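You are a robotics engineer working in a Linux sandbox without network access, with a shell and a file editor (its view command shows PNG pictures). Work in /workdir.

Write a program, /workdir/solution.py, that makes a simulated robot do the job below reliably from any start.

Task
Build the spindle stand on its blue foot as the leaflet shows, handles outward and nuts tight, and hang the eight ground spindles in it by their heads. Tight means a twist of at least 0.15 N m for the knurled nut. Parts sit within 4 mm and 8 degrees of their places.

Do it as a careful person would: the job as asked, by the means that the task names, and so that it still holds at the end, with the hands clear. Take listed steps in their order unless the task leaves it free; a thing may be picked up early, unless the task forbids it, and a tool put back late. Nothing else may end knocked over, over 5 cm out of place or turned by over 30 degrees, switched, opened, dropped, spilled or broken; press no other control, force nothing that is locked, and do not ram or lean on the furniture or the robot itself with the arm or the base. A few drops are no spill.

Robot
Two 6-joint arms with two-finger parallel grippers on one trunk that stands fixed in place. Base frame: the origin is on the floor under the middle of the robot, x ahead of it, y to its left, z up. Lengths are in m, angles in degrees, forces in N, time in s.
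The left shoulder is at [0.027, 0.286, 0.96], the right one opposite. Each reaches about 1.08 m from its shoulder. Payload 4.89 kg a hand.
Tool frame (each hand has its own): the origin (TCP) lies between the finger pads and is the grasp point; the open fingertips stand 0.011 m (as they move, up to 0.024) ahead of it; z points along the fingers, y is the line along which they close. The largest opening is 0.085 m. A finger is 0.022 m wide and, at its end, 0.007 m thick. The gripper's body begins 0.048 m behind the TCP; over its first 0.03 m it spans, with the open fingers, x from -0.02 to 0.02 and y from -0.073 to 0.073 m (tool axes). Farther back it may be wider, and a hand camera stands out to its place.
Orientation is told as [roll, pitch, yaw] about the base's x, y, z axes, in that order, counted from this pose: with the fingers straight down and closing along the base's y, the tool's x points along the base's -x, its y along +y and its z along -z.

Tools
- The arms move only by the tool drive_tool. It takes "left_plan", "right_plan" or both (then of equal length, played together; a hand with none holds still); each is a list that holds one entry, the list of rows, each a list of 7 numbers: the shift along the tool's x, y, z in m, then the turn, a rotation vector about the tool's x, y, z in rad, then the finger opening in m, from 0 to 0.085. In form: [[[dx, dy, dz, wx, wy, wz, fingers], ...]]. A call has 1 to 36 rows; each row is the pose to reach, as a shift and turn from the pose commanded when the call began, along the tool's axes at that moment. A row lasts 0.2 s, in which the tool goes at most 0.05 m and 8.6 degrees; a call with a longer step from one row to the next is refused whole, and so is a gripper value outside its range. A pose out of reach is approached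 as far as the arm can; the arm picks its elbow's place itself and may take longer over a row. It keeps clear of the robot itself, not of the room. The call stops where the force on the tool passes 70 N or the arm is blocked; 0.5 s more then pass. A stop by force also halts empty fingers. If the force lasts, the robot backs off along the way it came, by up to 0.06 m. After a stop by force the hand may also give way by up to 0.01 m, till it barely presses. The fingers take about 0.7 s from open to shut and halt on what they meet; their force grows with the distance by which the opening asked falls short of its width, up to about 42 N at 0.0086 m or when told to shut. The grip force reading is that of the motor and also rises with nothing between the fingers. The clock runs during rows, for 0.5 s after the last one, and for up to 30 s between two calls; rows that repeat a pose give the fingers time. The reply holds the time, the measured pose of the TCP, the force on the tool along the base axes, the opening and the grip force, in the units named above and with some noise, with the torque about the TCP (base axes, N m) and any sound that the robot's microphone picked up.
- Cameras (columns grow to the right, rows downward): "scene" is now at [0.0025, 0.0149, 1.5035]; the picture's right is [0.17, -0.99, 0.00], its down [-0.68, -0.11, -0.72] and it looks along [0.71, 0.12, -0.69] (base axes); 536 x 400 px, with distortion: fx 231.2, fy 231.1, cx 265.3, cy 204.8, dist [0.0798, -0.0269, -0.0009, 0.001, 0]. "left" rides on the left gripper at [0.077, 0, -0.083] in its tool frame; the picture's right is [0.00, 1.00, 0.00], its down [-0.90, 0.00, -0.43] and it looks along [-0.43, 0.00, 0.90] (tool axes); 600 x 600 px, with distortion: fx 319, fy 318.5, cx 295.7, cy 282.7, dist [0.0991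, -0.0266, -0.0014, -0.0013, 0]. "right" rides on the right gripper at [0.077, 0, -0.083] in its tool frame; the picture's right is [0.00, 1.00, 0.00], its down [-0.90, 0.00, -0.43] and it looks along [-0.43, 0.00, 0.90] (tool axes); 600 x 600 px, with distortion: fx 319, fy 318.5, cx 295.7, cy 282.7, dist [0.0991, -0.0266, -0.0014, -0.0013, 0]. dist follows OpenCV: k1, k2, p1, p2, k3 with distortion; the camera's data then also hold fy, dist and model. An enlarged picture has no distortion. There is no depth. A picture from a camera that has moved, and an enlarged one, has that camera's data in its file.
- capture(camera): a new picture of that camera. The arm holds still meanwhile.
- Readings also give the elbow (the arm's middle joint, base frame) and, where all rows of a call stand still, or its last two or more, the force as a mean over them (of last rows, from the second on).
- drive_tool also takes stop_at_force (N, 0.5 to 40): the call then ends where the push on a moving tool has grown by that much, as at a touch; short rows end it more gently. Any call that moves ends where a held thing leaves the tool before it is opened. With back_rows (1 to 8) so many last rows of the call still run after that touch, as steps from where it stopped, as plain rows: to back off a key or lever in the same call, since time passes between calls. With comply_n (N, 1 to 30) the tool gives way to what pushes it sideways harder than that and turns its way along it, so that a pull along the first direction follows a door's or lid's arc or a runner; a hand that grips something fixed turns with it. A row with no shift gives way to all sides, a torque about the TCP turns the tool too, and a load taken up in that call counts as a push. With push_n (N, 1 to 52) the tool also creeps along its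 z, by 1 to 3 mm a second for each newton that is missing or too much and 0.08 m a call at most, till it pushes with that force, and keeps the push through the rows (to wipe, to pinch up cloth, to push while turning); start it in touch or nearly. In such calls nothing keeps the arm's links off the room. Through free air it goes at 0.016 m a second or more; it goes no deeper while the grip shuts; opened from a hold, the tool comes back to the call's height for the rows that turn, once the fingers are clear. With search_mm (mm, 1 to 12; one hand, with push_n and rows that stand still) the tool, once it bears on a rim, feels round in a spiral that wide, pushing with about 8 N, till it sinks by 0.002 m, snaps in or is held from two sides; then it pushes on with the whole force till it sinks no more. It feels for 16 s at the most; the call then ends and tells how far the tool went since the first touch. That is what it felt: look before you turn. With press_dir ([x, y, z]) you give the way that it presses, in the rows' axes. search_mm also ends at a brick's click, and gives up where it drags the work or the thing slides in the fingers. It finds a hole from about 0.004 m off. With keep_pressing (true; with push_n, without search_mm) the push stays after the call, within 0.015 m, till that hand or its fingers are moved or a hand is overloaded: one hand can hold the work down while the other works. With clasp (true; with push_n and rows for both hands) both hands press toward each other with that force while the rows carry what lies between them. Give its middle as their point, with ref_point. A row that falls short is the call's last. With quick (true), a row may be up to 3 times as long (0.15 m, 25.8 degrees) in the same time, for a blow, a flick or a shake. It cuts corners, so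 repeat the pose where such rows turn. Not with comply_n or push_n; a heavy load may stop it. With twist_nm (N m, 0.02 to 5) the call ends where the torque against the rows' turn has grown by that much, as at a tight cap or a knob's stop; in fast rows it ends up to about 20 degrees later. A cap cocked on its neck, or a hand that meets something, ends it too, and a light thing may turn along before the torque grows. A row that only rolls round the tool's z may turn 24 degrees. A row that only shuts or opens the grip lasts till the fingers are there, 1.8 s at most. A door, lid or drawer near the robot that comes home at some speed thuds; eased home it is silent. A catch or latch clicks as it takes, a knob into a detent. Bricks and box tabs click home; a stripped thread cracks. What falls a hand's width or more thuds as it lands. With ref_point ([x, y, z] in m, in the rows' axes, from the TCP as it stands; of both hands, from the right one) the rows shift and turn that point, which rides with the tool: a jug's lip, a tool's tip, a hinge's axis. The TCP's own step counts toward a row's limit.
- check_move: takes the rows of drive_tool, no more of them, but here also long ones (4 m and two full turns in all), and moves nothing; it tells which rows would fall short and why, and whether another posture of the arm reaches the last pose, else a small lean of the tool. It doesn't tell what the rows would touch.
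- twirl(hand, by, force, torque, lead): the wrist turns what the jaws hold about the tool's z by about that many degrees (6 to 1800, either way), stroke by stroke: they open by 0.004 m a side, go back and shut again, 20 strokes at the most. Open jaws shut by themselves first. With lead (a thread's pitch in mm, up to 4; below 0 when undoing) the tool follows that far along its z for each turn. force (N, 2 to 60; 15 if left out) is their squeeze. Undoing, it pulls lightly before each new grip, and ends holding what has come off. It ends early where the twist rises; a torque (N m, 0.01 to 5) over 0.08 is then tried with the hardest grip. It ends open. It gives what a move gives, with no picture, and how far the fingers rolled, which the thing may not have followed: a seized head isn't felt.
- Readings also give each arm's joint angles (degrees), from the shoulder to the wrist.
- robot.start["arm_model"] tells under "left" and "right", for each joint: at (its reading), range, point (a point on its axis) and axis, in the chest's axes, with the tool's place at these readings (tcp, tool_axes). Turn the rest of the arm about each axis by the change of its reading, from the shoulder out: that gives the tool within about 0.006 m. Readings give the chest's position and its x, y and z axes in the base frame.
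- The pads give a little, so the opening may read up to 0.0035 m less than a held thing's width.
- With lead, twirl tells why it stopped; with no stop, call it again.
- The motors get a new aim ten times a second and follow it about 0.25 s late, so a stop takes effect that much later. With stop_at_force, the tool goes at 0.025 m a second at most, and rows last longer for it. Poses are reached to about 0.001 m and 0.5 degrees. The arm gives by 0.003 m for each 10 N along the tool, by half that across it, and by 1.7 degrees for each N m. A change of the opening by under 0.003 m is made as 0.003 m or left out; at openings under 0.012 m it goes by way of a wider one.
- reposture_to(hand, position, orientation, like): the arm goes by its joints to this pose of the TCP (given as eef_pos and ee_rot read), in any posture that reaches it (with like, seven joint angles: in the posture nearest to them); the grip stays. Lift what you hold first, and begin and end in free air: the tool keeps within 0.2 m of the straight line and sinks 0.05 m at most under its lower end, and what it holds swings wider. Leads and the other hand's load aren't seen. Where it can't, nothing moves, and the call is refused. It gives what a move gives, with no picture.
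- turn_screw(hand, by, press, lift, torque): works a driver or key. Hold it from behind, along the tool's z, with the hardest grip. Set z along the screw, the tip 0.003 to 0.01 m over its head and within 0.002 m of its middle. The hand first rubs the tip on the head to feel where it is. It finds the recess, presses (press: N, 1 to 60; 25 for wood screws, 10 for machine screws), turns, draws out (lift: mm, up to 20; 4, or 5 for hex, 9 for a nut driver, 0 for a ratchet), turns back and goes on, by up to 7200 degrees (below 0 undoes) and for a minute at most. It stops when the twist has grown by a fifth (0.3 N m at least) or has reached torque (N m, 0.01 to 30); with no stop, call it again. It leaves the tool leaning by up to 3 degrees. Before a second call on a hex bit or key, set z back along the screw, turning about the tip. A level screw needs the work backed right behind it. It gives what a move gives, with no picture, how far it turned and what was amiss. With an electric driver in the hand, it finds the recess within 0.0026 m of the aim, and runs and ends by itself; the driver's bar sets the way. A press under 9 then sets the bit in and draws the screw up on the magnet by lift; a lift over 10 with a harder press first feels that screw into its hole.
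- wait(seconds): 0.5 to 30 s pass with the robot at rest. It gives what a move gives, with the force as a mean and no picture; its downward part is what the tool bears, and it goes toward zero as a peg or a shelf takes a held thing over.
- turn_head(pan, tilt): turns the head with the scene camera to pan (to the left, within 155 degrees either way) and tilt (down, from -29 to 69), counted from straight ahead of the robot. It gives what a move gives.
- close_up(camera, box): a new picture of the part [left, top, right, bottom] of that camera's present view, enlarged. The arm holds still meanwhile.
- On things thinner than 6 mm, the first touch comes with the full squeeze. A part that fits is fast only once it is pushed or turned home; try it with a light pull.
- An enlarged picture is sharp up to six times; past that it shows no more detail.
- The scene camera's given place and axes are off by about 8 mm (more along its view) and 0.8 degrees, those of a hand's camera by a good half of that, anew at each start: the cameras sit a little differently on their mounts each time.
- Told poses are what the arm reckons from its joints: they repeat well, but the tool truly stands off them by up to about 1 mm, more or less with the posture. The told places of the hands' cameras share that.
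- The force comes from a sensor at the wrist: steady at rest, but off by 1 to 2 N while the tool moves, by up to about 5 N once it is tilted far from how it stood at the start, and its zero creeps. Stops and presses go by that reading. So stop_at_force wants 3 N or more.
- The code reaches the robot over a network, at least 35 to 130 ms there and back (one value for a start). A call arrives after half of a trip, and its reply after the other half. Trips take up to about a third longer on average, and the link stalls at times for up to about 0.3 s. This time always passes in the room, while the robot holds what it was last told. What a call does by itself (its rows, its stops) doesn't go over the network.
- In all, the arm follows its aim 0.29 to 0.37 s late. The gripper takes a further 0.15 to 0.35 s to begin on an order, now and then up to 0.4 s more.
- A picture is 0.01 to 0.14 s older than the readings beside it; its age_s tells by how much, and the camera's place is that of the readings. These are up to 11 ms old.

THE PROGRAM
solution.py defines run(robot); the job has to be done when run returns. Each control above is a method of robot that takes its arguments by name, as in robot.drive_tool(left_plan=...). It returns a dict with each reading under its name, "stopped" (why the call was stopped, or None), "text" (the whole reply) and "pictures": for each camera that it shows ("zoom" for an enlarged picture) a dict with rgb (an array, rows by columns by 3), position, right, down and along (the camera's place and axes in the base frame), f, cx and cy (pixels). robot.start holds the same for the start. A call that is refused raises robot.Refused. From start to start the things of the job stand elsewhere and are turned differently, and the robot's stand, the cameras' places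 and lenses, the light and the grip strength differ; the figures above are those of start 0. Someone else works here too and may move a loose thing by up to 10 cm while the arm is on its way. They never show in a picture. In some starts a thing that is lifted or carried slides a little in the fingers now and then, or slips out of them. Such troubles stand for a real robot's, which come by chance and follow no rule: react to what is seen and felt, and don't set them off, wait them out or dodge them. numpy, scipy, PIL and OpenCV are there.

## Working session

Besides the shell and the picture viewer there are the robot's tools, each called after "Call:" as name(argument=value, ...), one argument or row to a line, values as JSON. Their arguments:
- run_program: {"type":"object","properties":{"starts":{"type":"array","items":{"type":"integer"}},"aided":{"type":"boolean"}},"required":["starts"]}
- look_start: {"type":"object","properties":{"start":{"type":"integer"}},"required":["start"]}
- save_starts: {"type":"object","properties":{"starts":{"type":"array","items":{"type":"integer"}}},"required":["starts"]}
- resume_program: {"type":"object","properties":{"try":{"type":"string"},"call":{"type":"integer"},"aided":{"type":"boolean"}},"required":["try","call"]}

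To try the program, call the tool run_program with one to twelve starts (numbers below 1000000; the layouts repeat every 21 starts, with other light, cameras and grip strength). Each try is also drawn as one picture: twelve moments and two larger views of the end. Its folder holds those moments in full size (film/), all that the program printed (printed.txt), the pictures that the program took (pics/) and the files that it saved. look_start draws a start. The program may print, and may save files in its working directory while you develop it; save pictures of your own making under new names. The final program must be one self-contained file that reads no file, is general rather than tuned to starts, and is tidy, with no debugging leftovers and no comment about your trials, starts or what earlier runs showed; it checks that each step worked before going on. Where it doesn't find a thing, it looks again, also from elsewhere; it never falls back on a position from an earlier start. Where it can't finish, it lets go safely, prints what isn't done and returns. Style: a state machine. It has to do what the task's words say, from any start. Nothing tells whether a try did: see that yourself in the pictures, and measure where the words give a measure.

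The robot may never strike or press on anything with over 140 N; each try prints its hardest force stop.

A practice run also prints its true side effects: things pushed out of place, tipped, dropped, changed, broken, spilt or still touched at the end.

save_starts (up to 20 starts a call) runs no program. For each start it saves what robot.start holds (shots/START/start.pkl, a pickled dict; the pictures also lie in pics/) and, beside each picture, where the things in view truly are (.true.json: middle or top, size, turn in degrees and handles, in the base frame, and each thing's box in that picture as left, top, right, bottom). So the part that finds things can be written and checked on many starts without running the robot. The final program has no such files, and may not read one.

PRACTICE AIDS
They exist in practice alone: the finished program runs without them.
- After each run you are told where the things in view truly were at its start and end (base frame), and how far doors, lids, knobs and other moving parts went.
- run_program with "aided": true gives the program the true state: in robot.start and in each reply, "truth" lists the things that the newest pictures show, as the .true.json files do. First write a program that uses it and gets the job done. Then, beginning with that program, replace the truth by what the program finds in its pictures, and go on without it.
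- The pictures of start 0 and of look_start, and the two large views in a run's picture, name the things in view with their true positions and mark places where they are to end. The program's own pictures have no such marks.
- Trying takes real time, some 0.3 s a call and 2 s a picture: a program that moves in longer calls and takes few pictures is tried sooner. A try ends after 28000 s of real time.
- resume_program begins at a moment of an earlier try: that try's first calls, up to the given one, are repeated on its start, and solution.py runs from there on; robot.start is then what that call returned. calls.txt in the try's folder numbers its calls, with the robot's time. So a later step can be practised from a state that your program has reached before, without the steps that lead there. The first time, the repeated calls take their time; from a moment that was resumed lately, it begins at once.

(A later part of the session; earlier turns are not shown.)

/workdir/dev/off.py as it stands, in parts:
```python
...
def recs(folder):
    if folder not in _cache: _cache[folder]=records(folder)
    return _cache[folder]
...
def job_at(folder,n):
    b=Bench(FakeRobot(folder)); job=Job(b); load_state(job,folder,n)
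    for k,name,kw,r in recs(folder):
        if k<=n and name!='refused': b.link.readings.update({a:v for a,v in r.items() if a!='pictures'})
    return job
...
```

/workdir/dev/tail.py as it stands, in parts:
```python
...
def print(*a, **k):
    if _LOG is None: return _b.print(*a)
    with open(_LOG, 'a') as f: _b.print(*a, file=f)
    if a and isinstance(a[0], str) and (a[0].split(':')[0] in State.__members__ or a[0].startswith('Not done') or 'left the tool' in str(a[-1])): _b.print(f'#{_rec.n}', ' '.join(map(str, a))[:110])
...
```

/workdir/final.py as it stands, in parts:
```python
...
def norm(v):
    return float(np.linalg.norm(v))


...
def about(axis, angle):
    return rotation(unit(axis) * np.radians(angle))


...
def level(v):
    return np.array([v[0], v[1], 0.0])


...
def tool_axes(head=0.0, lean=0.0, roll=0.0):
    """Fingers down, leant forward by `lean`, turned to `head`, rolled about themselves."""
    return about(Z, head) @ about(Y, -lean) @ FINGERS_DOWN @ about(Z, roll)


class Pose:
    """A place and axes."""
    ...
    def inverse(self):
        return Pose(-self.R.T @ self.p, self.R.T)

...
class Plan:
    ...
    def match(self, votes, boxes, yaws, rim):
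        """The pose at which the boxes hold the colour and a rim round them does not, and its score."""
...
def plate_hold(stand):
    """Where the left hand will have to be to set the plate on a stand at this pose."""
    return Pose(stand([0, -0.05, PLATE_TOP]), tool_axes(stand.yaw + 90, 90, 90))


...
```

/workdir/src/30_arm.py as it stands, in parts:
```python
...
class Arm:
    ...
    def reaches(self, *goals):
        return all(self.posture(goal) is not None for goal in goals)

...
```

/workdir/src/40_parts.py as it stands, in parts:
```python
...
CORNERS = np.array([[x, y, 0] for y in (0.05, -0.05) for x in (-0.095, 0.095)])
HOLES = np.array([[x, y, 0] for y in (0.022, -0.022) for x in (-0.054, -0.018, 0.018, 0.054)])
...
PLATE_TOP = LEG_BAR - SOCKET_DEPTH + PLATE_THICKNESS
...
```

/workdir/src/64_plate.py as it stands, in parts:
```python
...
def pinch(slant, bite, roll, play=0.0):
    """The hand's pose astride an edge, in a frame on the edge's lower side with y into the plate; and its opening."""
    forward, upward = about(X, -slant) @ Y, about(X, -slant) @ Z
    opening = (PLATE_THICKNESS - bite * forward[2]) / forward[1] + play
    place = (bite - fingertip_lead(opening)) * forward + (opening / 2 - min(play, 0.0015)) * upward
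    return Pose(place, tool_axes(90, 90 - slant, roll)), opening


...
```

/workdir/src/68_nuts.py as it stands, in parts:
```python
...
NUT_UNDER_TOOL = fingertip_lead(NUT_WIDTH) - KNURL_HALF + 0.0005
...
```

```bash
cd /workdir; cat > dev/nd.py <<'E'
exec(open('dev/off.py').read())
import re
for f in sorted(glob.glob(f'runs/{sys.argv[1]}_start*')):
    f=f.split('/')[1]; L=open(f'runs/{f}/log.txt').read().split('\n'); R=recs(f)
    for i,l in enumerate(L):
        m=re.match(r'#(\d+) INJECTED left \[(.*)\]',l)
        if m and L[i+1].startswith('SET_NUT') or m and L[i+2].startswith('SET_NUT'):
            n=int(m[1]); b=job_at(f,n).bench; p=b.stand.inverse()(np.array(m[2].split(),float)-[0,0,NUT_UNDER_TOOL])
            # the nuts that truth lists in the next pictures
            nuts=[]
            for k,name,kw,r in R:
                if n<k<n+45 and r.get('pictures') and r.get('truth'):
                    for t in r['truth']:
                        q=b.stand.inverse()(t['centre'])
                        if 'nut' in t['name'] and all(norm(q-x[0])>0.008 for x in nuts) and not any(norm(level(q-CORNERS[c]))<0.004 for c in b.nuts_on): nuts.append((q,t['tilt']))
            old=[b.stand.inverse()(x.p) for x in b.loose_nuts]
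            new=[(np.round(q*1000).astype(int).tolist(),t) for q,t in nuts if all(norm(level(q-o))>0.015 for o in old)]
            print(f[-3:],n,'from',np.round(p*1000).astype(int).tolist(),'->',new[:2])
E
python3 dev/nd.py 035
```

```text
112 313 from [137, -55, 147] -> []
112 380 from [206, -22, 106] -> []
112 483 from [61, 0, 163] -> []
112 530 from [59, 2, 161] -> []
112 703 from [58, 0, 162] -> []
112 761 from [-92, -50, 142] -> []
113 379 from [166, -16, 127] -> []
113 527 from [16, 14, 160] -> []
113 623 from [265, -40, 46] -> []
113 721 from [60, 0, 162] -> []
113 837 from [36, -1, 163] -> []
113 899 from [-9, -17, 160] -> []
114 310 from [201, -38, 98] -> []
114 354 from [15, 15, 160] -> []
114 496 from [83, 34, 158] -> []
114 566 from [197, -37, 115] -> []
114 655 from [37, 0, 163] -> []
114 705 from [-95, -50, 156] -> []
115 353 from [60, -1, 163] -> []
115 424 from [177, -25, 134] -> []
115 545 from [199, -31, 109] -> []
115 640 from [147, -20, 162] -> []
115 794 from [105, -9, 167] -> []
116 408 from [153, -6, 154] -> []
116 536 from [228, -54, 78] -> []
116 648 from [96, -5, 171] -> []
116 812 from [83, 33, 158] -> []
117 329 from [-29, 29, 160] -> []
117 376 from [210, -30, 98] -> []
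117 508 from [233, -15, 82] -> []
117 553 from [198, -12, 106] -> []
117 856 from [71, -1, 166] -> []
117 913 from [96, -50, 143] -> []
118 352 from [165, -10, 146] -> []
118 439 from [61, 1, 163] -> []
118 627 from [177, -11, 134] -> []
118 696 from [83, 33, 158] -> []
118 818 from [153, -16, 158] -> []
118 911 from [192, -39, 118] -> []
120 319 from [157, -37, 150] -> []
120 383 from [16, 13, 161] -> []
120 538 from [215, -64, 94] -> []
120 585 from [203, -60, 106] -> []
120 691 from [196, -43, 118] -> []
120 783 from [135, -24, 159] -> []
120 917 from [94, -50, 156] -> []
120 993 from [60, 0, 161] -> []
121 379 from [59, 0, 162] -> []
121 589 from [141, 1, 162] -> []
122 367 from [60, -1, 162] -> []
122 414 from [61, 1, 163] -> []
122 527 from [195, -26, 114] -> []
122 595 from [196, -27, 118] -> []
123 329 from [60, 0, 162] -> []
123 423 from [60, 0, 163] -> []
123 593 from [212, -20, 98] -> []
123 641 from [95, 51, 155] -> []
123 880 from [178, -21, 134] -> []
123 929 from [130, -13, 154] -> []
```

```bash
cd /workdir; cat > /tmp/a.py <<'E'
exec(open('dev/off.py').read())
b=job_at('035_start119',207).bench; arm=b.left
held=(Pose([0,-0.064,-0.006])@pinch(0,0.018,90)[0]); print(held.p)
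for yaw in (-98,-90,-82,-74):
    print('yaw',yaw)
    for x in np.arange(0.64,0.80,0.02):
        row=''
        for y in np.arange(0.08,0.31,0.02):
            st=Pose([x,y,0.7725],about(Z,yaw))
            a=arm.reaches(*[st@Pose((PLATE_TOP+d)*Z)@held for d in (0,0.04)]); c=arm.reaches(plate_hold(st))
            places=[*(CORNERS+0.2*Z),*(HOLES+0.29*Z)]; d=arm.reaches(*[Pose(st(p),tool_axes(yaw+90)) for p in places])
            row+=('P' if a else 'p' if c else '.')+('T' if d else '.')+' '
        print(round(x,2),row)
E
python3 /tmp/a.py
```

```text
[ 0.     -0.0699 -0.003 ]
yaw -98
0.64 PT pT .T .T .T .T .T .T .T .T .T .T 
0.66 PT PT pT .T .T .T .T .T .T .T .T .T 
0.68 PT PT PT pT pT .T .T .T .T .T .T .T 
0.7 PT PT PT PT PT pT pT .T .T .T .T .T 
0.72 PT PT PT PT PT PT pT pT pT .T .T .T 
0.74 PT PT PT PT PT PT PT PT PT pT pT pT 
0.76 PT PT PT PT PT PT PT PT PT PT PT PT 
0.78 PT PT PT PT PT PT PT PT PT PT PT PT 
0.8 P. P. PT PT PT PT PT PT PT PT PT PT 
yaw -90
0.64 PT PT PT pT .T .T .T .T .T .T .T .T 
0.66 PT PT PT PT pT .T .T .T .T .T .T .T 
0.68 PT PT PT PT PT pT pT .T .T .T .T .T 
0.7 PT PT PT PT PT PT PT pT .T .T .T .T 
0.72 PT PT PT PT PT PT PT PT pT pT pT .T 
0.74 PT PT PT PT PT PT PT PT PT PT pT pT 
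0.76 PT PT PT PT PT PT PT PT PT PT PT PT 
0.78 P. PT PT PT PT PT PT PT PT PT PT PT 
0.8 P. P. P. PT PT PT PT PT PT PT PT PT 
yaw -82
0.64 PT PT PT PT PT pT .T .T .T .T .T .T 
0.66 PT PT PT PT PT PT pT pT .T .T .T .T 
0.68 PT PT PT PT PT PT PT PT pT .T .T .T 
0.7 PT PT PT PT PT PT PT PT PT pT pT .T 
0.72 PT PT PT PT PT PT PT PT PT PT PT pT 
0.74 PT PT PT PT PT PT PT PT PT PT PT PT 
0.76 PT PT PT PT PT PT PT PT PT PT PT PT 
0.78 P. P. PT PT PT PT PT PT PT PT PT PT 
0.8 P. P. P. P. PT PT PT PT PT PT PT PT 
yaw -74
0.64 .T .T .T .T pT PT PT PT pT .T .T .T 
0.66 .T .T .T .T pT PT PT PT PT pT .T .T 
0.68 .T .T .T pT PT PT PT PT PT PT pT pT 
0.7 .T .T pT PT PT PT PT PT PT PT PT PT 
0.72 .T .T pT PT PT PT PT PT PT PT PT PT 
0.74 .T pT PT PT PT PT PT PT PT PT PT PT 
0.76 .. PT PT PT PT PT PT PT PT PT PT PT 
0.78 p. P. P. PT PT PT PT PT PT PT PT PT 
0.8 P. P. P. P. P. PT PT PT PT PT PT PT 
```

```bash
cd /workdir; cat > dev/nd.py <<'E'
exec(open('dev/off.py').read())
import re
for f in sorted(glob.glob(f'runs/{sys.argv[1]}_start*')):
    f=f.split('/')[1]; L=open(f'runs/{f}/log.txt').read().split('\n')
    for i,l in enumerate(L):
        m=re.match(r'#(\d+) INJECTED left \[(.*)\]',l)
        if m and (L[i+1].startswith('SET_NUT') or L[i+2].startswith('SET_NUT')):
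            n=int(m[1]); b=job_at(f,n).bench; p=b.stand.inverse()(np.array(m[2].split(),float)-[0,0,NUT_UNDER_TOOL])
            old=[b.stand.inverse()(x.p) for x in b.loose_nuts]; out=''
            for l2 in L[i+2:]:
                if 'INJECTED' in l2: break
                m2=re.match(r'#\d+ nut \[(.*?)\] \[(.*?)\] (\S+) (\S+)',l2)
                if m2:
                    q=b.stand.inverse()(np.array(m2[1].split(),float))
                    if all(norm(level(q-o))>0.015 for o in old): out+=f'{np.round(q*1000).astype(int).tolist()} tilt {float(m2[3]):.0f} sc {m2[4]}'; break
                if re.match(r'#\d+ review',l2) and len(re.findall(r'\[(.*?)\]',l2)[2].split(',') if re.findall(r'\[(.*?)\]',l2)[2] else [])>len(b.nuts_on): out+='ON STUD '; break
                if l2.startswith('FIND_NUT'): out+='(notmade) '
            print(f[-3:],n,np.round(p*1000).astype(int).tolist(),'->',out)
E
python3 dev/nd.py 035
```

```text
112 313 [137, -55, 147] -> [139, 45, -22] tilt 90 sc 0.7097
112 380 [206, -22, 106] -> [208, -24, -13] tilt 3 sc 0.7833
112 483 [61, 0, 163] -> 
112 530 [59, 2, 161] -> (notmade) [240, -26, -13] tilt 3 sc 0.8337
112 703 [58, 0, 162] -> [57, 2, 116] tilt 2 sc 0.8173
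112 761 [-92, -50, 142] -> ON STUD 
113 379 [166, -16, 127] -> [168, -25, -22] tilt 90 sc 0.8168
113 527 [16, 14, 160] -> 
113 623 [265, -40, 46] -> [153, -13, -28] tilt 180 sc 0.8596
113 721 [60, 0, 162] -> ON STUD 
113 837 [36, -1, 163] -> [33, -1, 117] tilt 2 sc 0.7777
113 899 [-9, -17, 160] -> [5, -8, 116] tilt 2 sc 0.7609
114 310 [201, -38, 98] -> [212, -42, -12] tilt 1 sc 0.7879
114 354 [15, 15, 160] -> [254, -52, -12] tilt 90 sc 0.8205
114 496 [83, 34, 158] -> [254, -51, -13] tilt 2 sc 0.7742
114 566 [197, -37, 115] -> [205, -101, -13] tilt 3 sc 0.8239
114 655 [37, 0, 163] -> [36, 1, 117] tilt 2 sc 0.7989
114 705 [-95, -50, 156] -> ON STUD 
115 353 [60, -1, 163] -> [260, -41, -14] tilt 3 sc 0.7756
115 424 [177, -25, 134] -> (notmade) 
115 545 [199, -31, 109] -> (notmade) [215, -35, -13] tilt 2 sc 0.7934
115 640 [147, -20, 162] -> [91, 114, -22] tilt 87 sc 0.7176
115 794 [105, -9, 167] -> [116, -10, 114] tilt 57 sc 0.6652
116 408 [153, -6, 154] -> (notmade) (notmade) 
116 536 [228, -54, 78] -> [246, -59, -12] tilt 3 sc 0.765
116 648 [96, -5, 171] -> (notmade) [476, -119, -22] tilt 90 sc 0.7351
116 812 [83, 33, 158] -> [74, 21, 116] tilt 3 sc 0.7176
117 329 [-29, 29, 160] -> 
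117 376 [210, -30, 98] -> ON STUD 
117 508 [233, -15, 82] -> ON STUD 
117 553 [198, -12, 106] -> ON STUD 
117 856 [71, -1, 166] -> [-10, 24, 116] tilt 2 sc 0.8266
117 913 [96, -50, 143] -> ON STUD 
118 352 [165, -10, 146] -> [171, 8, -27] tilt 178 sc 0.7897
118 439 [61, 1, 163] -> (notmade) [278, -63, -11] tilt 90 sc 0.8274
118 627 [177, -11, 134] -> [171, -44, -22] tilt 2 sc 0.7693
118 696 [83, 33, 158] -> [62, -1, 117] tilt 2 sc 0.6514
118 818 [153, -16, 158] -> [180, -22, -27] tilt 177 sc 0.7785
118 911 [192, -39, 118] -> [174, -43, -27] tilt 177 sc 0.8173
120 319 [157, -37, 150] -> [169, -42, -13] tilt 2 sc 0.7176
120 383 [16, 13, 161] -> (notmade) [242, -67, -13] tilt 4 sc 0.8023
120 538 [215, -64, 94] -> [223, -67, -13] tilt 3 sc 0.8246
120 585 [203, -60, 106] -> [227, -74, -13] tilt 90 sc 0.7604
120 691 [196, -43, 118] -> (notmade) [197, -44, -13] tilt 2 sc 0.7909
120 783 [135, -24, 159] -> [152, -40, -22] tilt 88 sc 0.7136
120 917 [94, -50, 156] -> [69, -51, 118] tilt 90 sc 0.6417
120 993 [60, 0, 161] -> 
121 379 [59, 0, 162] -> (notmade) [248, 0, -13] tilt 3 sc 0.8538
121 589 [141, 1, 162] -> [162, 2, -22] tilt 91 sc 0.5529
122 367 [60, -1, 162] -> 
122 414 [61, 1, 163] -> [250, -37, -13] tilt 2 sc 0.8173
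122 527 [195, -26, 114] -> [230, -46, -13] tilt 90 sc 0.7811
122 595 [196, -27, 118] -> [235, -36, -18] tilt 178 sc 0.8562
123 329 [60, 0, 162] -> 
123 423 [60, 0, 163] -> (notmade) ON STUD 
123 593 [212, -20, 98] -> [229, -22, -13] tilt 1 sc 0.82
123 641 [95, 51, 155] -> [27, -13, 111] tilt 178 sc 0.792
123 880 [178, -21, 134] -> [187, -23, -13] tilt 2 sc 0.7611
123 929 [130, -13, 154] -> (notmade) [50, 19, 112] tilt 179 sc 0.7707
```

```bash
cd /workdir && wc -l src/*.py && cat src/60_foot.py
```

```text
   121 src/10_base.py
   410 src/20_view.py
   267 src/30_arm.py
   181 src/40_parts.py
   333 src/50_bench.py
    68 src/55_hands.py
   233 src/57_rods.py
    97 src/60_foot.py
   181 src/62_legs.py
   195 src/64_plate.py
   122 src/66_handles.py
   382 src/68_nuts.py
   183 src/70_spindles.py
    81 src/80_review.py
   324 src/90_job.py
  3178 total


# ---------------------------------------------------------------- step 1: the foot


def plate_hold(stand):
    """Where the left hand will have to be to set the plate on a stand at this pose."""
    return Pose(stand([0, -0.05, PLATE_TOP]), tool_axes(stand.yaw + 90, 90, 90))


def in_reach(bench, stand):
    """Whether the left hand can do all the steps on a stand at this pose."""
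    places = [*(CORNERS + 0.2 * Z), *(HOLES + 0.29 * Z)]
    above = [Pose(stand(place), tool_axes(stand.yaw + 90)) for place in places]
    return abs(wrap(stand.yaw + 90)) < 25 and bench.left.reaches(plate_hold(stand), *above)


def place_for_foot(bench, views):
    """A free spot to turn the foot on, and the pose between the boards in which to build on it."""
    def taken(rgb):
        red, blue, _ = tints(rgb)
        return is_wood(rgb) | is_green(rgb) | is_yellow(rgb) | ((blue > 0.1) & (red > -0.15))

    plan = Plan(at_height(bench.rack([0, 0.3, 0]), bench.top + BOARD_HEIGHT), 0.32, 0.004)
    under_foot = (np.abs(bench.stand.inverse()(plan.points))[..., :2] < [0.135, 0.09]).all(-1)
    filled = ((plan.votes(views, taken) > 0) & ~under_foot).astype(np.uint8)
    filled = cv2.morphologyEx(filled, cv2.MORPH_OPEN, np.ones((3, 3), np.uint8))
    free = cv2.distanceTransform(1 - filled, cv2.DIST_L2, 5) * plan.cell
    ahead = plan.points[..., 0] - bench.rack.p[0]
    aside = plan.points[..., 1] - plan.points[..., 1].mean()
    worth = np.minimum(free, 0.17) - 0.3 * np.abs(ahead) - 0.05 * np.abs(aside)
    pivot = plan.points.reshape(-1, 3)[worth.argmax()]
    for forward, yaw in product(np.arange(0.02, 0.1, 0.01), (-90, -82)):
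        x = min(bench.rack.p[0] - 0.02, 0.72) + forward
        row = np.abs(plan.points[:, 0, 0] - x).argmin()
        y = plan.points[row, (np.minimum(free[row], 0.18) - 0.3 * np.abs(plan.points[row, :, 1] - pivot[1])).argmax(), 1]
        goal = Pose([x, y, bench.stand.p[2]], about(Z, yaw))
        if in_reach(bench, goal.shifted(-0.012 * X)):
            return at_height(pivot, goal.p[2]), goal
    raise Setback("there is no place for the foot within reach")


def slide_foot(bench, pivot, goal):
    """Take the foot by a socket and walk it to the goal, turning it on the way at `pivot`.

    The fingers cannot twist it against its friction outright, so it is kept gliding to and fro
    along the line from the socket to its middle, which takes no twist.
    """
    arm, foot = bench.left, bench.stand
    turn = wrap(goal.yaw - foot.yaw, 180)
    if abs(turn) < 20:
        pivot = (foot.p + goal.p) / 2
    stations = [(foot.p, 0.0), (pivot, 0.0), (pivot, turn), (goal.p, turn)]
    way = []
    for (p, a), (q, b) in zip(stations, stations[1:]):
        steps = int(np.ceil(max(norm(q - p) / 0.007, abs(b - a) / 4, 1)))
        way += [Pose(p + (q - p) * t, about(Z, foot.yaw + a + (b - a) * t)) for t in np.arange(1, steps + 1) / steps]

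    def merit(hold):
        poses = [pose @ hold for pose in [foot] + way[::-max(len(way) // 5, 1)]]
        postures = [arm.posture(pose) for pose in poses + [poses[0].shifted(0.08 * Z)]]
        if any(q is None for q in postures) or np.ptp([q[5] for q in postures]) > np.pi:
            return -np.inf
        gap = room([pose.shifted(0.03 * Z) for pose in poses], 0.05, bench.tall_things()).min()
        return min(gap, 0.03) - 0.004 * abs(postures[0][5]) - 0.02 * norm(poses[0].p - arm.base)

    holds = [Pose(corner + 0.007 * Z, tool_axes(head)) for corner in CORNERS for head in (0, 90, 180, 270)]
    hold = max(holds, key=merit)
    if merit(hold) == -np.inf:
        raise Setback("the foot is out of reach")
    bench.go(arm, (foot @ hold).shifted(0.035 * Z), 0.05)
    socket = foot @ Pose(level(hold.p))
    seen, share = follow([arm.look()], socket_shape, socket, 0.006, 0, leeway(0.003, 0.003))
    if share < 0.5:
        raise Setback("the foot is no longer where it was")
    take(arm, (foot @ hold).shifted(seen.p - socket.p), 0.035, 0.024)
    held = foot.inverse() @ arm.pose
    strokes = [pose @ Pose(0.011 * (-1) ** k * unit(level(held.p))) for k, pose in enumerate(way)] + way[-1:]
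    stopped = arm.play([pose @ held for pose in strokes for _ in range(2)])
    note("slid", arm.width, arm.reading("wrist_torque"))
    bench.stand = arm.pose @ held.inverse()
    arm.grip(0.038)
    arm.shift(0.06 * Z)
    if stopped:
        raise Setback("the foot stuck")


def measure_foot(bench):
    """Look at the bare foot again; keeps its pose with x to the robot's right."""
    for view in bench.views(bench.left, bench.stand.p, 0.27):
        foot = bench.foot_in(view, bench.stand.p, 0.3)
        if foot is not None:
            foot = refine([view], foot_with([]), Pose(at_height(foot.p, bench.top + FOOT_HEIGHT), about(Z, foot.yaw)),
                          leeway(0.003, 0.003, yaw=2))
            bench.stand = Pose(foot.p, about(Z, wrap(foot.yaw + 90, 180) - 90))
            return
    raise Setback("the foot was lost from view")
```

```bash
cd /workdir && cat src/64_plate.py
```

```text
# ---------------------------------------------------------------- step 3: the plate

PLATE_CORNERS = box_corners(0.108, 0.064, -PLATE_THICKNESS, 0.0)
PLATE_POINTS = np.array(list(product(np.linspace(-0.105, 0.105, 7), (-0.06, 0.0, 0.06), (-0.003,))))
PINCH_PLAY, TIPPING = 0.007, 0.052


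def find_plate(bench):
    """Look for the plate, first where it is laid out, and measure it from several sides."""
    arm = bench.left
    for place in ([-0.33, 0.12, 0], [-0.05, 0.05, 0], [-0.3, -0.1, 0]):
        for wide in bench.views(arm, bench.stand(place), 0.4):
            views, patches = [wide], [patch_of(wide, is_yellow, 25)]
            if patches[0] is None:
                continue
            near = wide.at_height(np.argwhere(patches[0]).mean(0)[::-1], bench.top + 0.04)
            for view in bench.views(arm, near, 0.3, FROM_THE_FRONT[::-1]):
                views, patches = views + [view], patches + [patch_of(view, is_yellow, 25)]
                guess = fit_patches(views, patches, PLATE_CORNERS) if len(views) > 2 else None
                plate, share = best_fit(views, plate_shape, [guess], leeway(0.002, 0.002, 0.003, 1.5, 1, 1))
                if share > 0.5:
                    return plate
    raise Setback("the plate was not found")


def pinch(slant, bite, roll, play=0.0):
    """The hand's pose astride an edge, in a frame on the edge's lower side with y into the plate; and its opening."""
    forward, upward = about(X, -slant) @ Y, about(X, -slant) @ Z
    opening = (PLATE_THICKNESS - bite * forward[2]) / forward[1] + play
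    place = (bite - fingertip_lead(opening)) * forward + (opening / 2 - min(play, 0.0015)) * upward
    return Pose(place, tool_axes(90, 90 - slant, roll)), opening


def over_studs(bench, held):
    """The pose of the plate over the studs, turned so that the left hand can hold it there; or None."""
    overs = [bench.stand @ Pose((STUD_TIP + PLATE_THICKNESS + 0.008) * Z, about(Z, turn)) for turn in (0, 180)]
    for over in sorted(overs, key=lambda over: norm((over @ held.inverse()).p - bench.left.base)):
        hands = [(over @ held.inverse()).shifted(-down * Z) for down in (0.0, 0.04)]
        if bench.allows(bench.left, *hands) and room(hands, 0.03, bench.tall_things()).min() > 0.003:
            return over
    return None


def plate_pinch(bench, plate):
    """The plainest pinch for which there is room: its edge in the plate's frame, and its slant, bite and roll."""
    arm, choices = bench.left, []
    edges = [Pose(about(Z, turn) @ [aside, -half, -PLATE_THICKNESS], about(Z, turn))
             for turn, half in ((0, 0.064), (90, 0.108), (180, 0.064), (270, 0.108))
             for aside in (0.0, 0.03, -0.03, 0.05, -0.05, 0.068, -0.068) if abs(aside) + half < 0.14]
    for edge, slant, bite, roll in product(edges, range(0, 56, 5), (0.018, 0.013), (90, -90)):
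        hold, opening = pinch(slant, bite, roll, PINCH_PLAY)
        grasp = plate @ edge @ hold
        wanted = np.interp((plate @ edge).p[2] - bench.top, [0.04, 0.1], [45, 0])
        cost = abs(90 - angle_between(grasp.R[:, 2], -Z) - wanted) / 25 + 25 * norm(edge.p) - 150 * bite + 0.2 * (roll < 0)
        if grasp.R[2, 2] < 0.05 and not arm.failed_at(grasp):
            choices.append((cost, grasp, opening, edge, (slant, bite, roll)))
    things = bench.all_things(arm)
    for cost, grasp, opening, edge, (slant, bite, roll) in sorted(choices, key=lambda choice: choice[0]):
        way_in = [grasp.shifted(-back * grasp.R[:, 2]) for back in (0.0, 0.02, 0.05)]
        tipped, held = tipping(plate, edge, slant, bite, roll)
        if (room([*way_in, tipped[-1]], opening, things).min() > 0.001 and bench.allows(arm, grasp, way_in[-1], tipped[-1])
                and over_studs(bench, held) is not None):
            note("pinch", edge.p, slant, bite, roll, grasp.R[:, 2])
            return edge, (slant, bite, roll)
    return None, None


def tipping(plate, edge, slant, bite, roll):
    """The hand's way as the pinched edge rises and the plate tips into the fingers; and the plate's pose in the hand."""
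    across = -2 * (edge.p @ edge.R[:, 1]) - 0.009
    turns = [about(X, -np.degrees(TIPPING / across) * slant / 45 * t) for t in np.arange(1, 11) / 10]
    way = [plate @ edge @ Pose(across * (Y - turn @ Y), turn) @ pinch(slant * (1 - t), bite, roll)[0]
           for turn, t in zip(turns, np.arange(1, 11) / 10)]
    return way, (edge @ pinch(0, bite, roll)[0]).inverse()


def fetch_plate(bench, plate):
    """Pinch an edge of the plate from a slant and tip it up into the fingers; returns its pose in the hand, or None."""
    arm = bench.left
    if bench.rails is None and plate.tilt < 2 and abs(plate.p[2] - PLATE_THICKNESS - RAIL_HEIGHT - bench.top) < 0.003:
        bench.rails = Pose(plate.p, about(Z, wrap(plate.yaw + 90, 180) - 90))
    edge, how = plate_pinch(bench, plate)
    if edge is None:
        return None
    hold, opening = pinch(*how, PINCH_PLAY)
    before, near = (hold @ Pose([0, 0, -back]) for back in (0.047, 0.017))
    bench.go(arm, plate @ edge @ before, opening)
    seen, share = follow([arm.look()], plate_shape, plate, 0, 0, leeway(0.001, 0.001, 0.001, yaw=0.5))
    note("plate close", (seen.p - plate.p) * 1e3, share)
    if share < 0.4:
        raise Setback("the plate is no longer where it was")
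    met = arm.play([seen @ edge @ near.shifted(-0.003 * Z), seen @ edge @ hold], stop_at_force=7)
    if met or arm.grip(0) < PLATE_THICKNESS - 0.002:
        note("met", (arm.pose.p - (seen @ edge @ hold).p) * 1e3, arm.width, arm.force)
        arm.failed_grasps.append(seen @ edge @ hold)
        arm.opening = opening
        arm.move(seen @ edge @ before, step=0.01)
        raise Setback("the fingers could not take hold")
    way, held = tipping(seen, edge, *how)
    arm.play(way)
    note("tipped", arm.width, arm.force, arm.reading("wrist_torque"))
    arm.last_grasp = arm.pose
    arm.load = held(PLATE_POINTS)
    raised = way[-1].turned(swing((way[-1] @ held).R[:, 2], Z) * (seen.tilt < 25)).shifted(0.02 * Z)
    arm.move(raised if bench.allows(arm, raised) else way[-1].shifted(0.03 * Z), step=0.004)
    note("lifted", arm.width, arm.force, arm.reading("wrist_torque"))
    check_hold(arm, PLATE_THICKNESS, "plate")
    return held


def hold_by_holes(bench, plate):
    """A hold with a corner of each fingertip over one of two middle holes, its opening, and its place on the rails."""
    arm, things = bench.left, bench.all_things(bench.left)
    rails = bench.rails or Pose(bench.stand([-0.33, 0.12, 0]), bench.stand.R)
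    rails = Pose(at_height(rails.p, bench.top + RAIL_HEIGHT + PLATE_THICKNESS), rails.R)
    for lean, pair, head in product((45, 35), ([1, 5], [2, 6], [1, 2], [5, 6]), (90, -90)):
        across = HOLES[pair[0]] - HOLES[pair[1]]
        axes, opening = tool_axes(heading(across) + head, lean, 180), norm(across) - 0.0075
        hold = Pose(HOLES[pair].mean(0) - axes @ [-0.011, 0, fingertip_lead(opening)], axes)
        way = [(plate @ hold).shifted(up * Z) for up in (0.0, 0.03, 0.06)]
        if arm.failed_at(way[0]) or room(way, opening, things).min() < 0.002 or not bench.allows(arm, *way[::2]):
            continue
        for turn in sorted((0, 180, 15, -15, 165, 195), key=lambda turn: abs(wrap(rails.yaw + turn - plate.yaw)) // 90):
            place = rails @ Pose(np.zeros(3), about(Z, turn)) @ hold
            if bench.allows(arm, place, place.shifted(0.04 * Z)):
                note("by holes", lean, pair, head, turn)
                return hold, opening, place
    raise Setback("there is no way to take hold of the plate")


def move_plate(bench, plate):
    """Lift a plate that lies too low to be pinched by two of its holes, and lay it on its rails."""
    arm = bench.left
    hold, opening, place = hold_by_holes(bench, plate)
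    bench.go(arm, (plate @ hold).shifted(0.02 * Z), opening)
    seen, share = follow([arm.look()], plate_shape, plate, 0, 0, leeway(0.001, 0.001, yaw=0.5))
    note("plate close", (seen.p - plate.p) * 1e3, share, arm.width)
    if share < 0.4:
        raise Setback("the plate is no longer where it was")
    arm.failed_grasps.append(seen @ hold)
    arm.settle(seen @ hold.shifted(0.002 * Z), within=0.0003, askew=0.3, along=seen.R[:, 2])
    arm.press(-seen.R[:, 2], 15, rows=8)
    note("pressed", arm.width, (arm.pose.p - (seen @ hold).p) * 1e3, arm.force)
    arm.opening = 0
    arm.press(-seen.R[:, 2], 15, rows=8)
    note("pressed", arm.width, (arm.pose.p - (seen @ hold).p) * 1e3, arm.force)
    arm.last_grasp, arm.load = arm.pose, hold.inverse()(PLATE_POINTS)
    arm.shift(0.03 * Z, step=0.003)
    note("lifted", arm.width, arm.force)
    check_hold(arm, opening - 0.0015, "plate")
    arm.failed_grasps.pop()
    set_down(bench, arm, place.shifted(-0.004 * Z))


def seat_plate(bench, held):
    """Lower the plate over the four studs, guided by the right camera."""
    arm, eye = bench.left, bench.right
    middle = bench.stand(PLATE_TOP * Z)
    views = [bench.view(eye, middle, 0.3, lean=20, turn=turn) for turn in (-10, 35)]
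    stand, share = follow(views, foot_with(bench.legs_in), bench.stand, 0.006, 1, leeway(0.002, 0.002, 0.001, yaw=1))
    note("stand by right", stand.p, stand.yaw, share)
    if share < 0.5:
        raise Setback("the stand is no longer where it was")
    over = over_studs(bench, held)
    if over is None:
        raise Setback("the hand cannot bring the plate over the studs")
    over = stand @ bench.stand.inverse() @ over
    bench.go(arm, over @ held.inverse())
    for allowed in (0.001, 0.001, 0.001, 0.0013, 0.0013, 0.0016, 0.0016):
        check_hold(arm, PLATE_THICKNESS, "plate")
        view = eye.look()
        plate = scan([view], plate_shape, arm.pose @ held, 0.012, 4, 0.005)
        plate, share = follow([view], plate_shape, plate, 0, 0, leeway(0.002, 0.002, 0.003, 2, 2, 2))
        held = arm.pose.inverse() @ plate
        miss = max(norm(level(plate(corner) - over(corner))) for corner in CORNERS)
        note("plate in hand", (plate.p - over.p) * 1e3, plate.yaw - over.yaw, plate.tilt, share, miss)
        if miss > allowed or plate.tilt > 700 * allowed:
            arm.settle(over @ held.inverse(), held.p, within=0.0004, askew=0.3)
            continue
        arm.shift(-0.041 * Z, step=0.005, stop_at_force=8)
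        note("lowered", ((arm.pose @ held).p - stand.p) * 1e3, arm.force, arm.reading("wrist_torque"))
        if (arm.pose @ held).p[2] < stand.p[2] + STUD_TIP - 0.008:
            break
        arm.move(over @ held.inverse(), step=0.01)
    else:
        raise Setback("the plate would not go over the studs")
    arm.grip(0.03)
    arm.shift(-0.05 * arm.pose.R[:, 2])
    place = stand @ Pose(PLATE_TOP * Z)
    plate, share = follow([eye.look()], plate_shape, place, 0, 0, leeway(0.002, 0.002, 0.003, 2, 2, 2))
    note("plate seated", (plate.p - place.p) * 1e3, plate.tilt, share)
    if share < 0.45 or norm(plate.p - place.p) > 0.004 or plate.tilt > 2:
        raise Setback("the plate does not lie on the legs")
```

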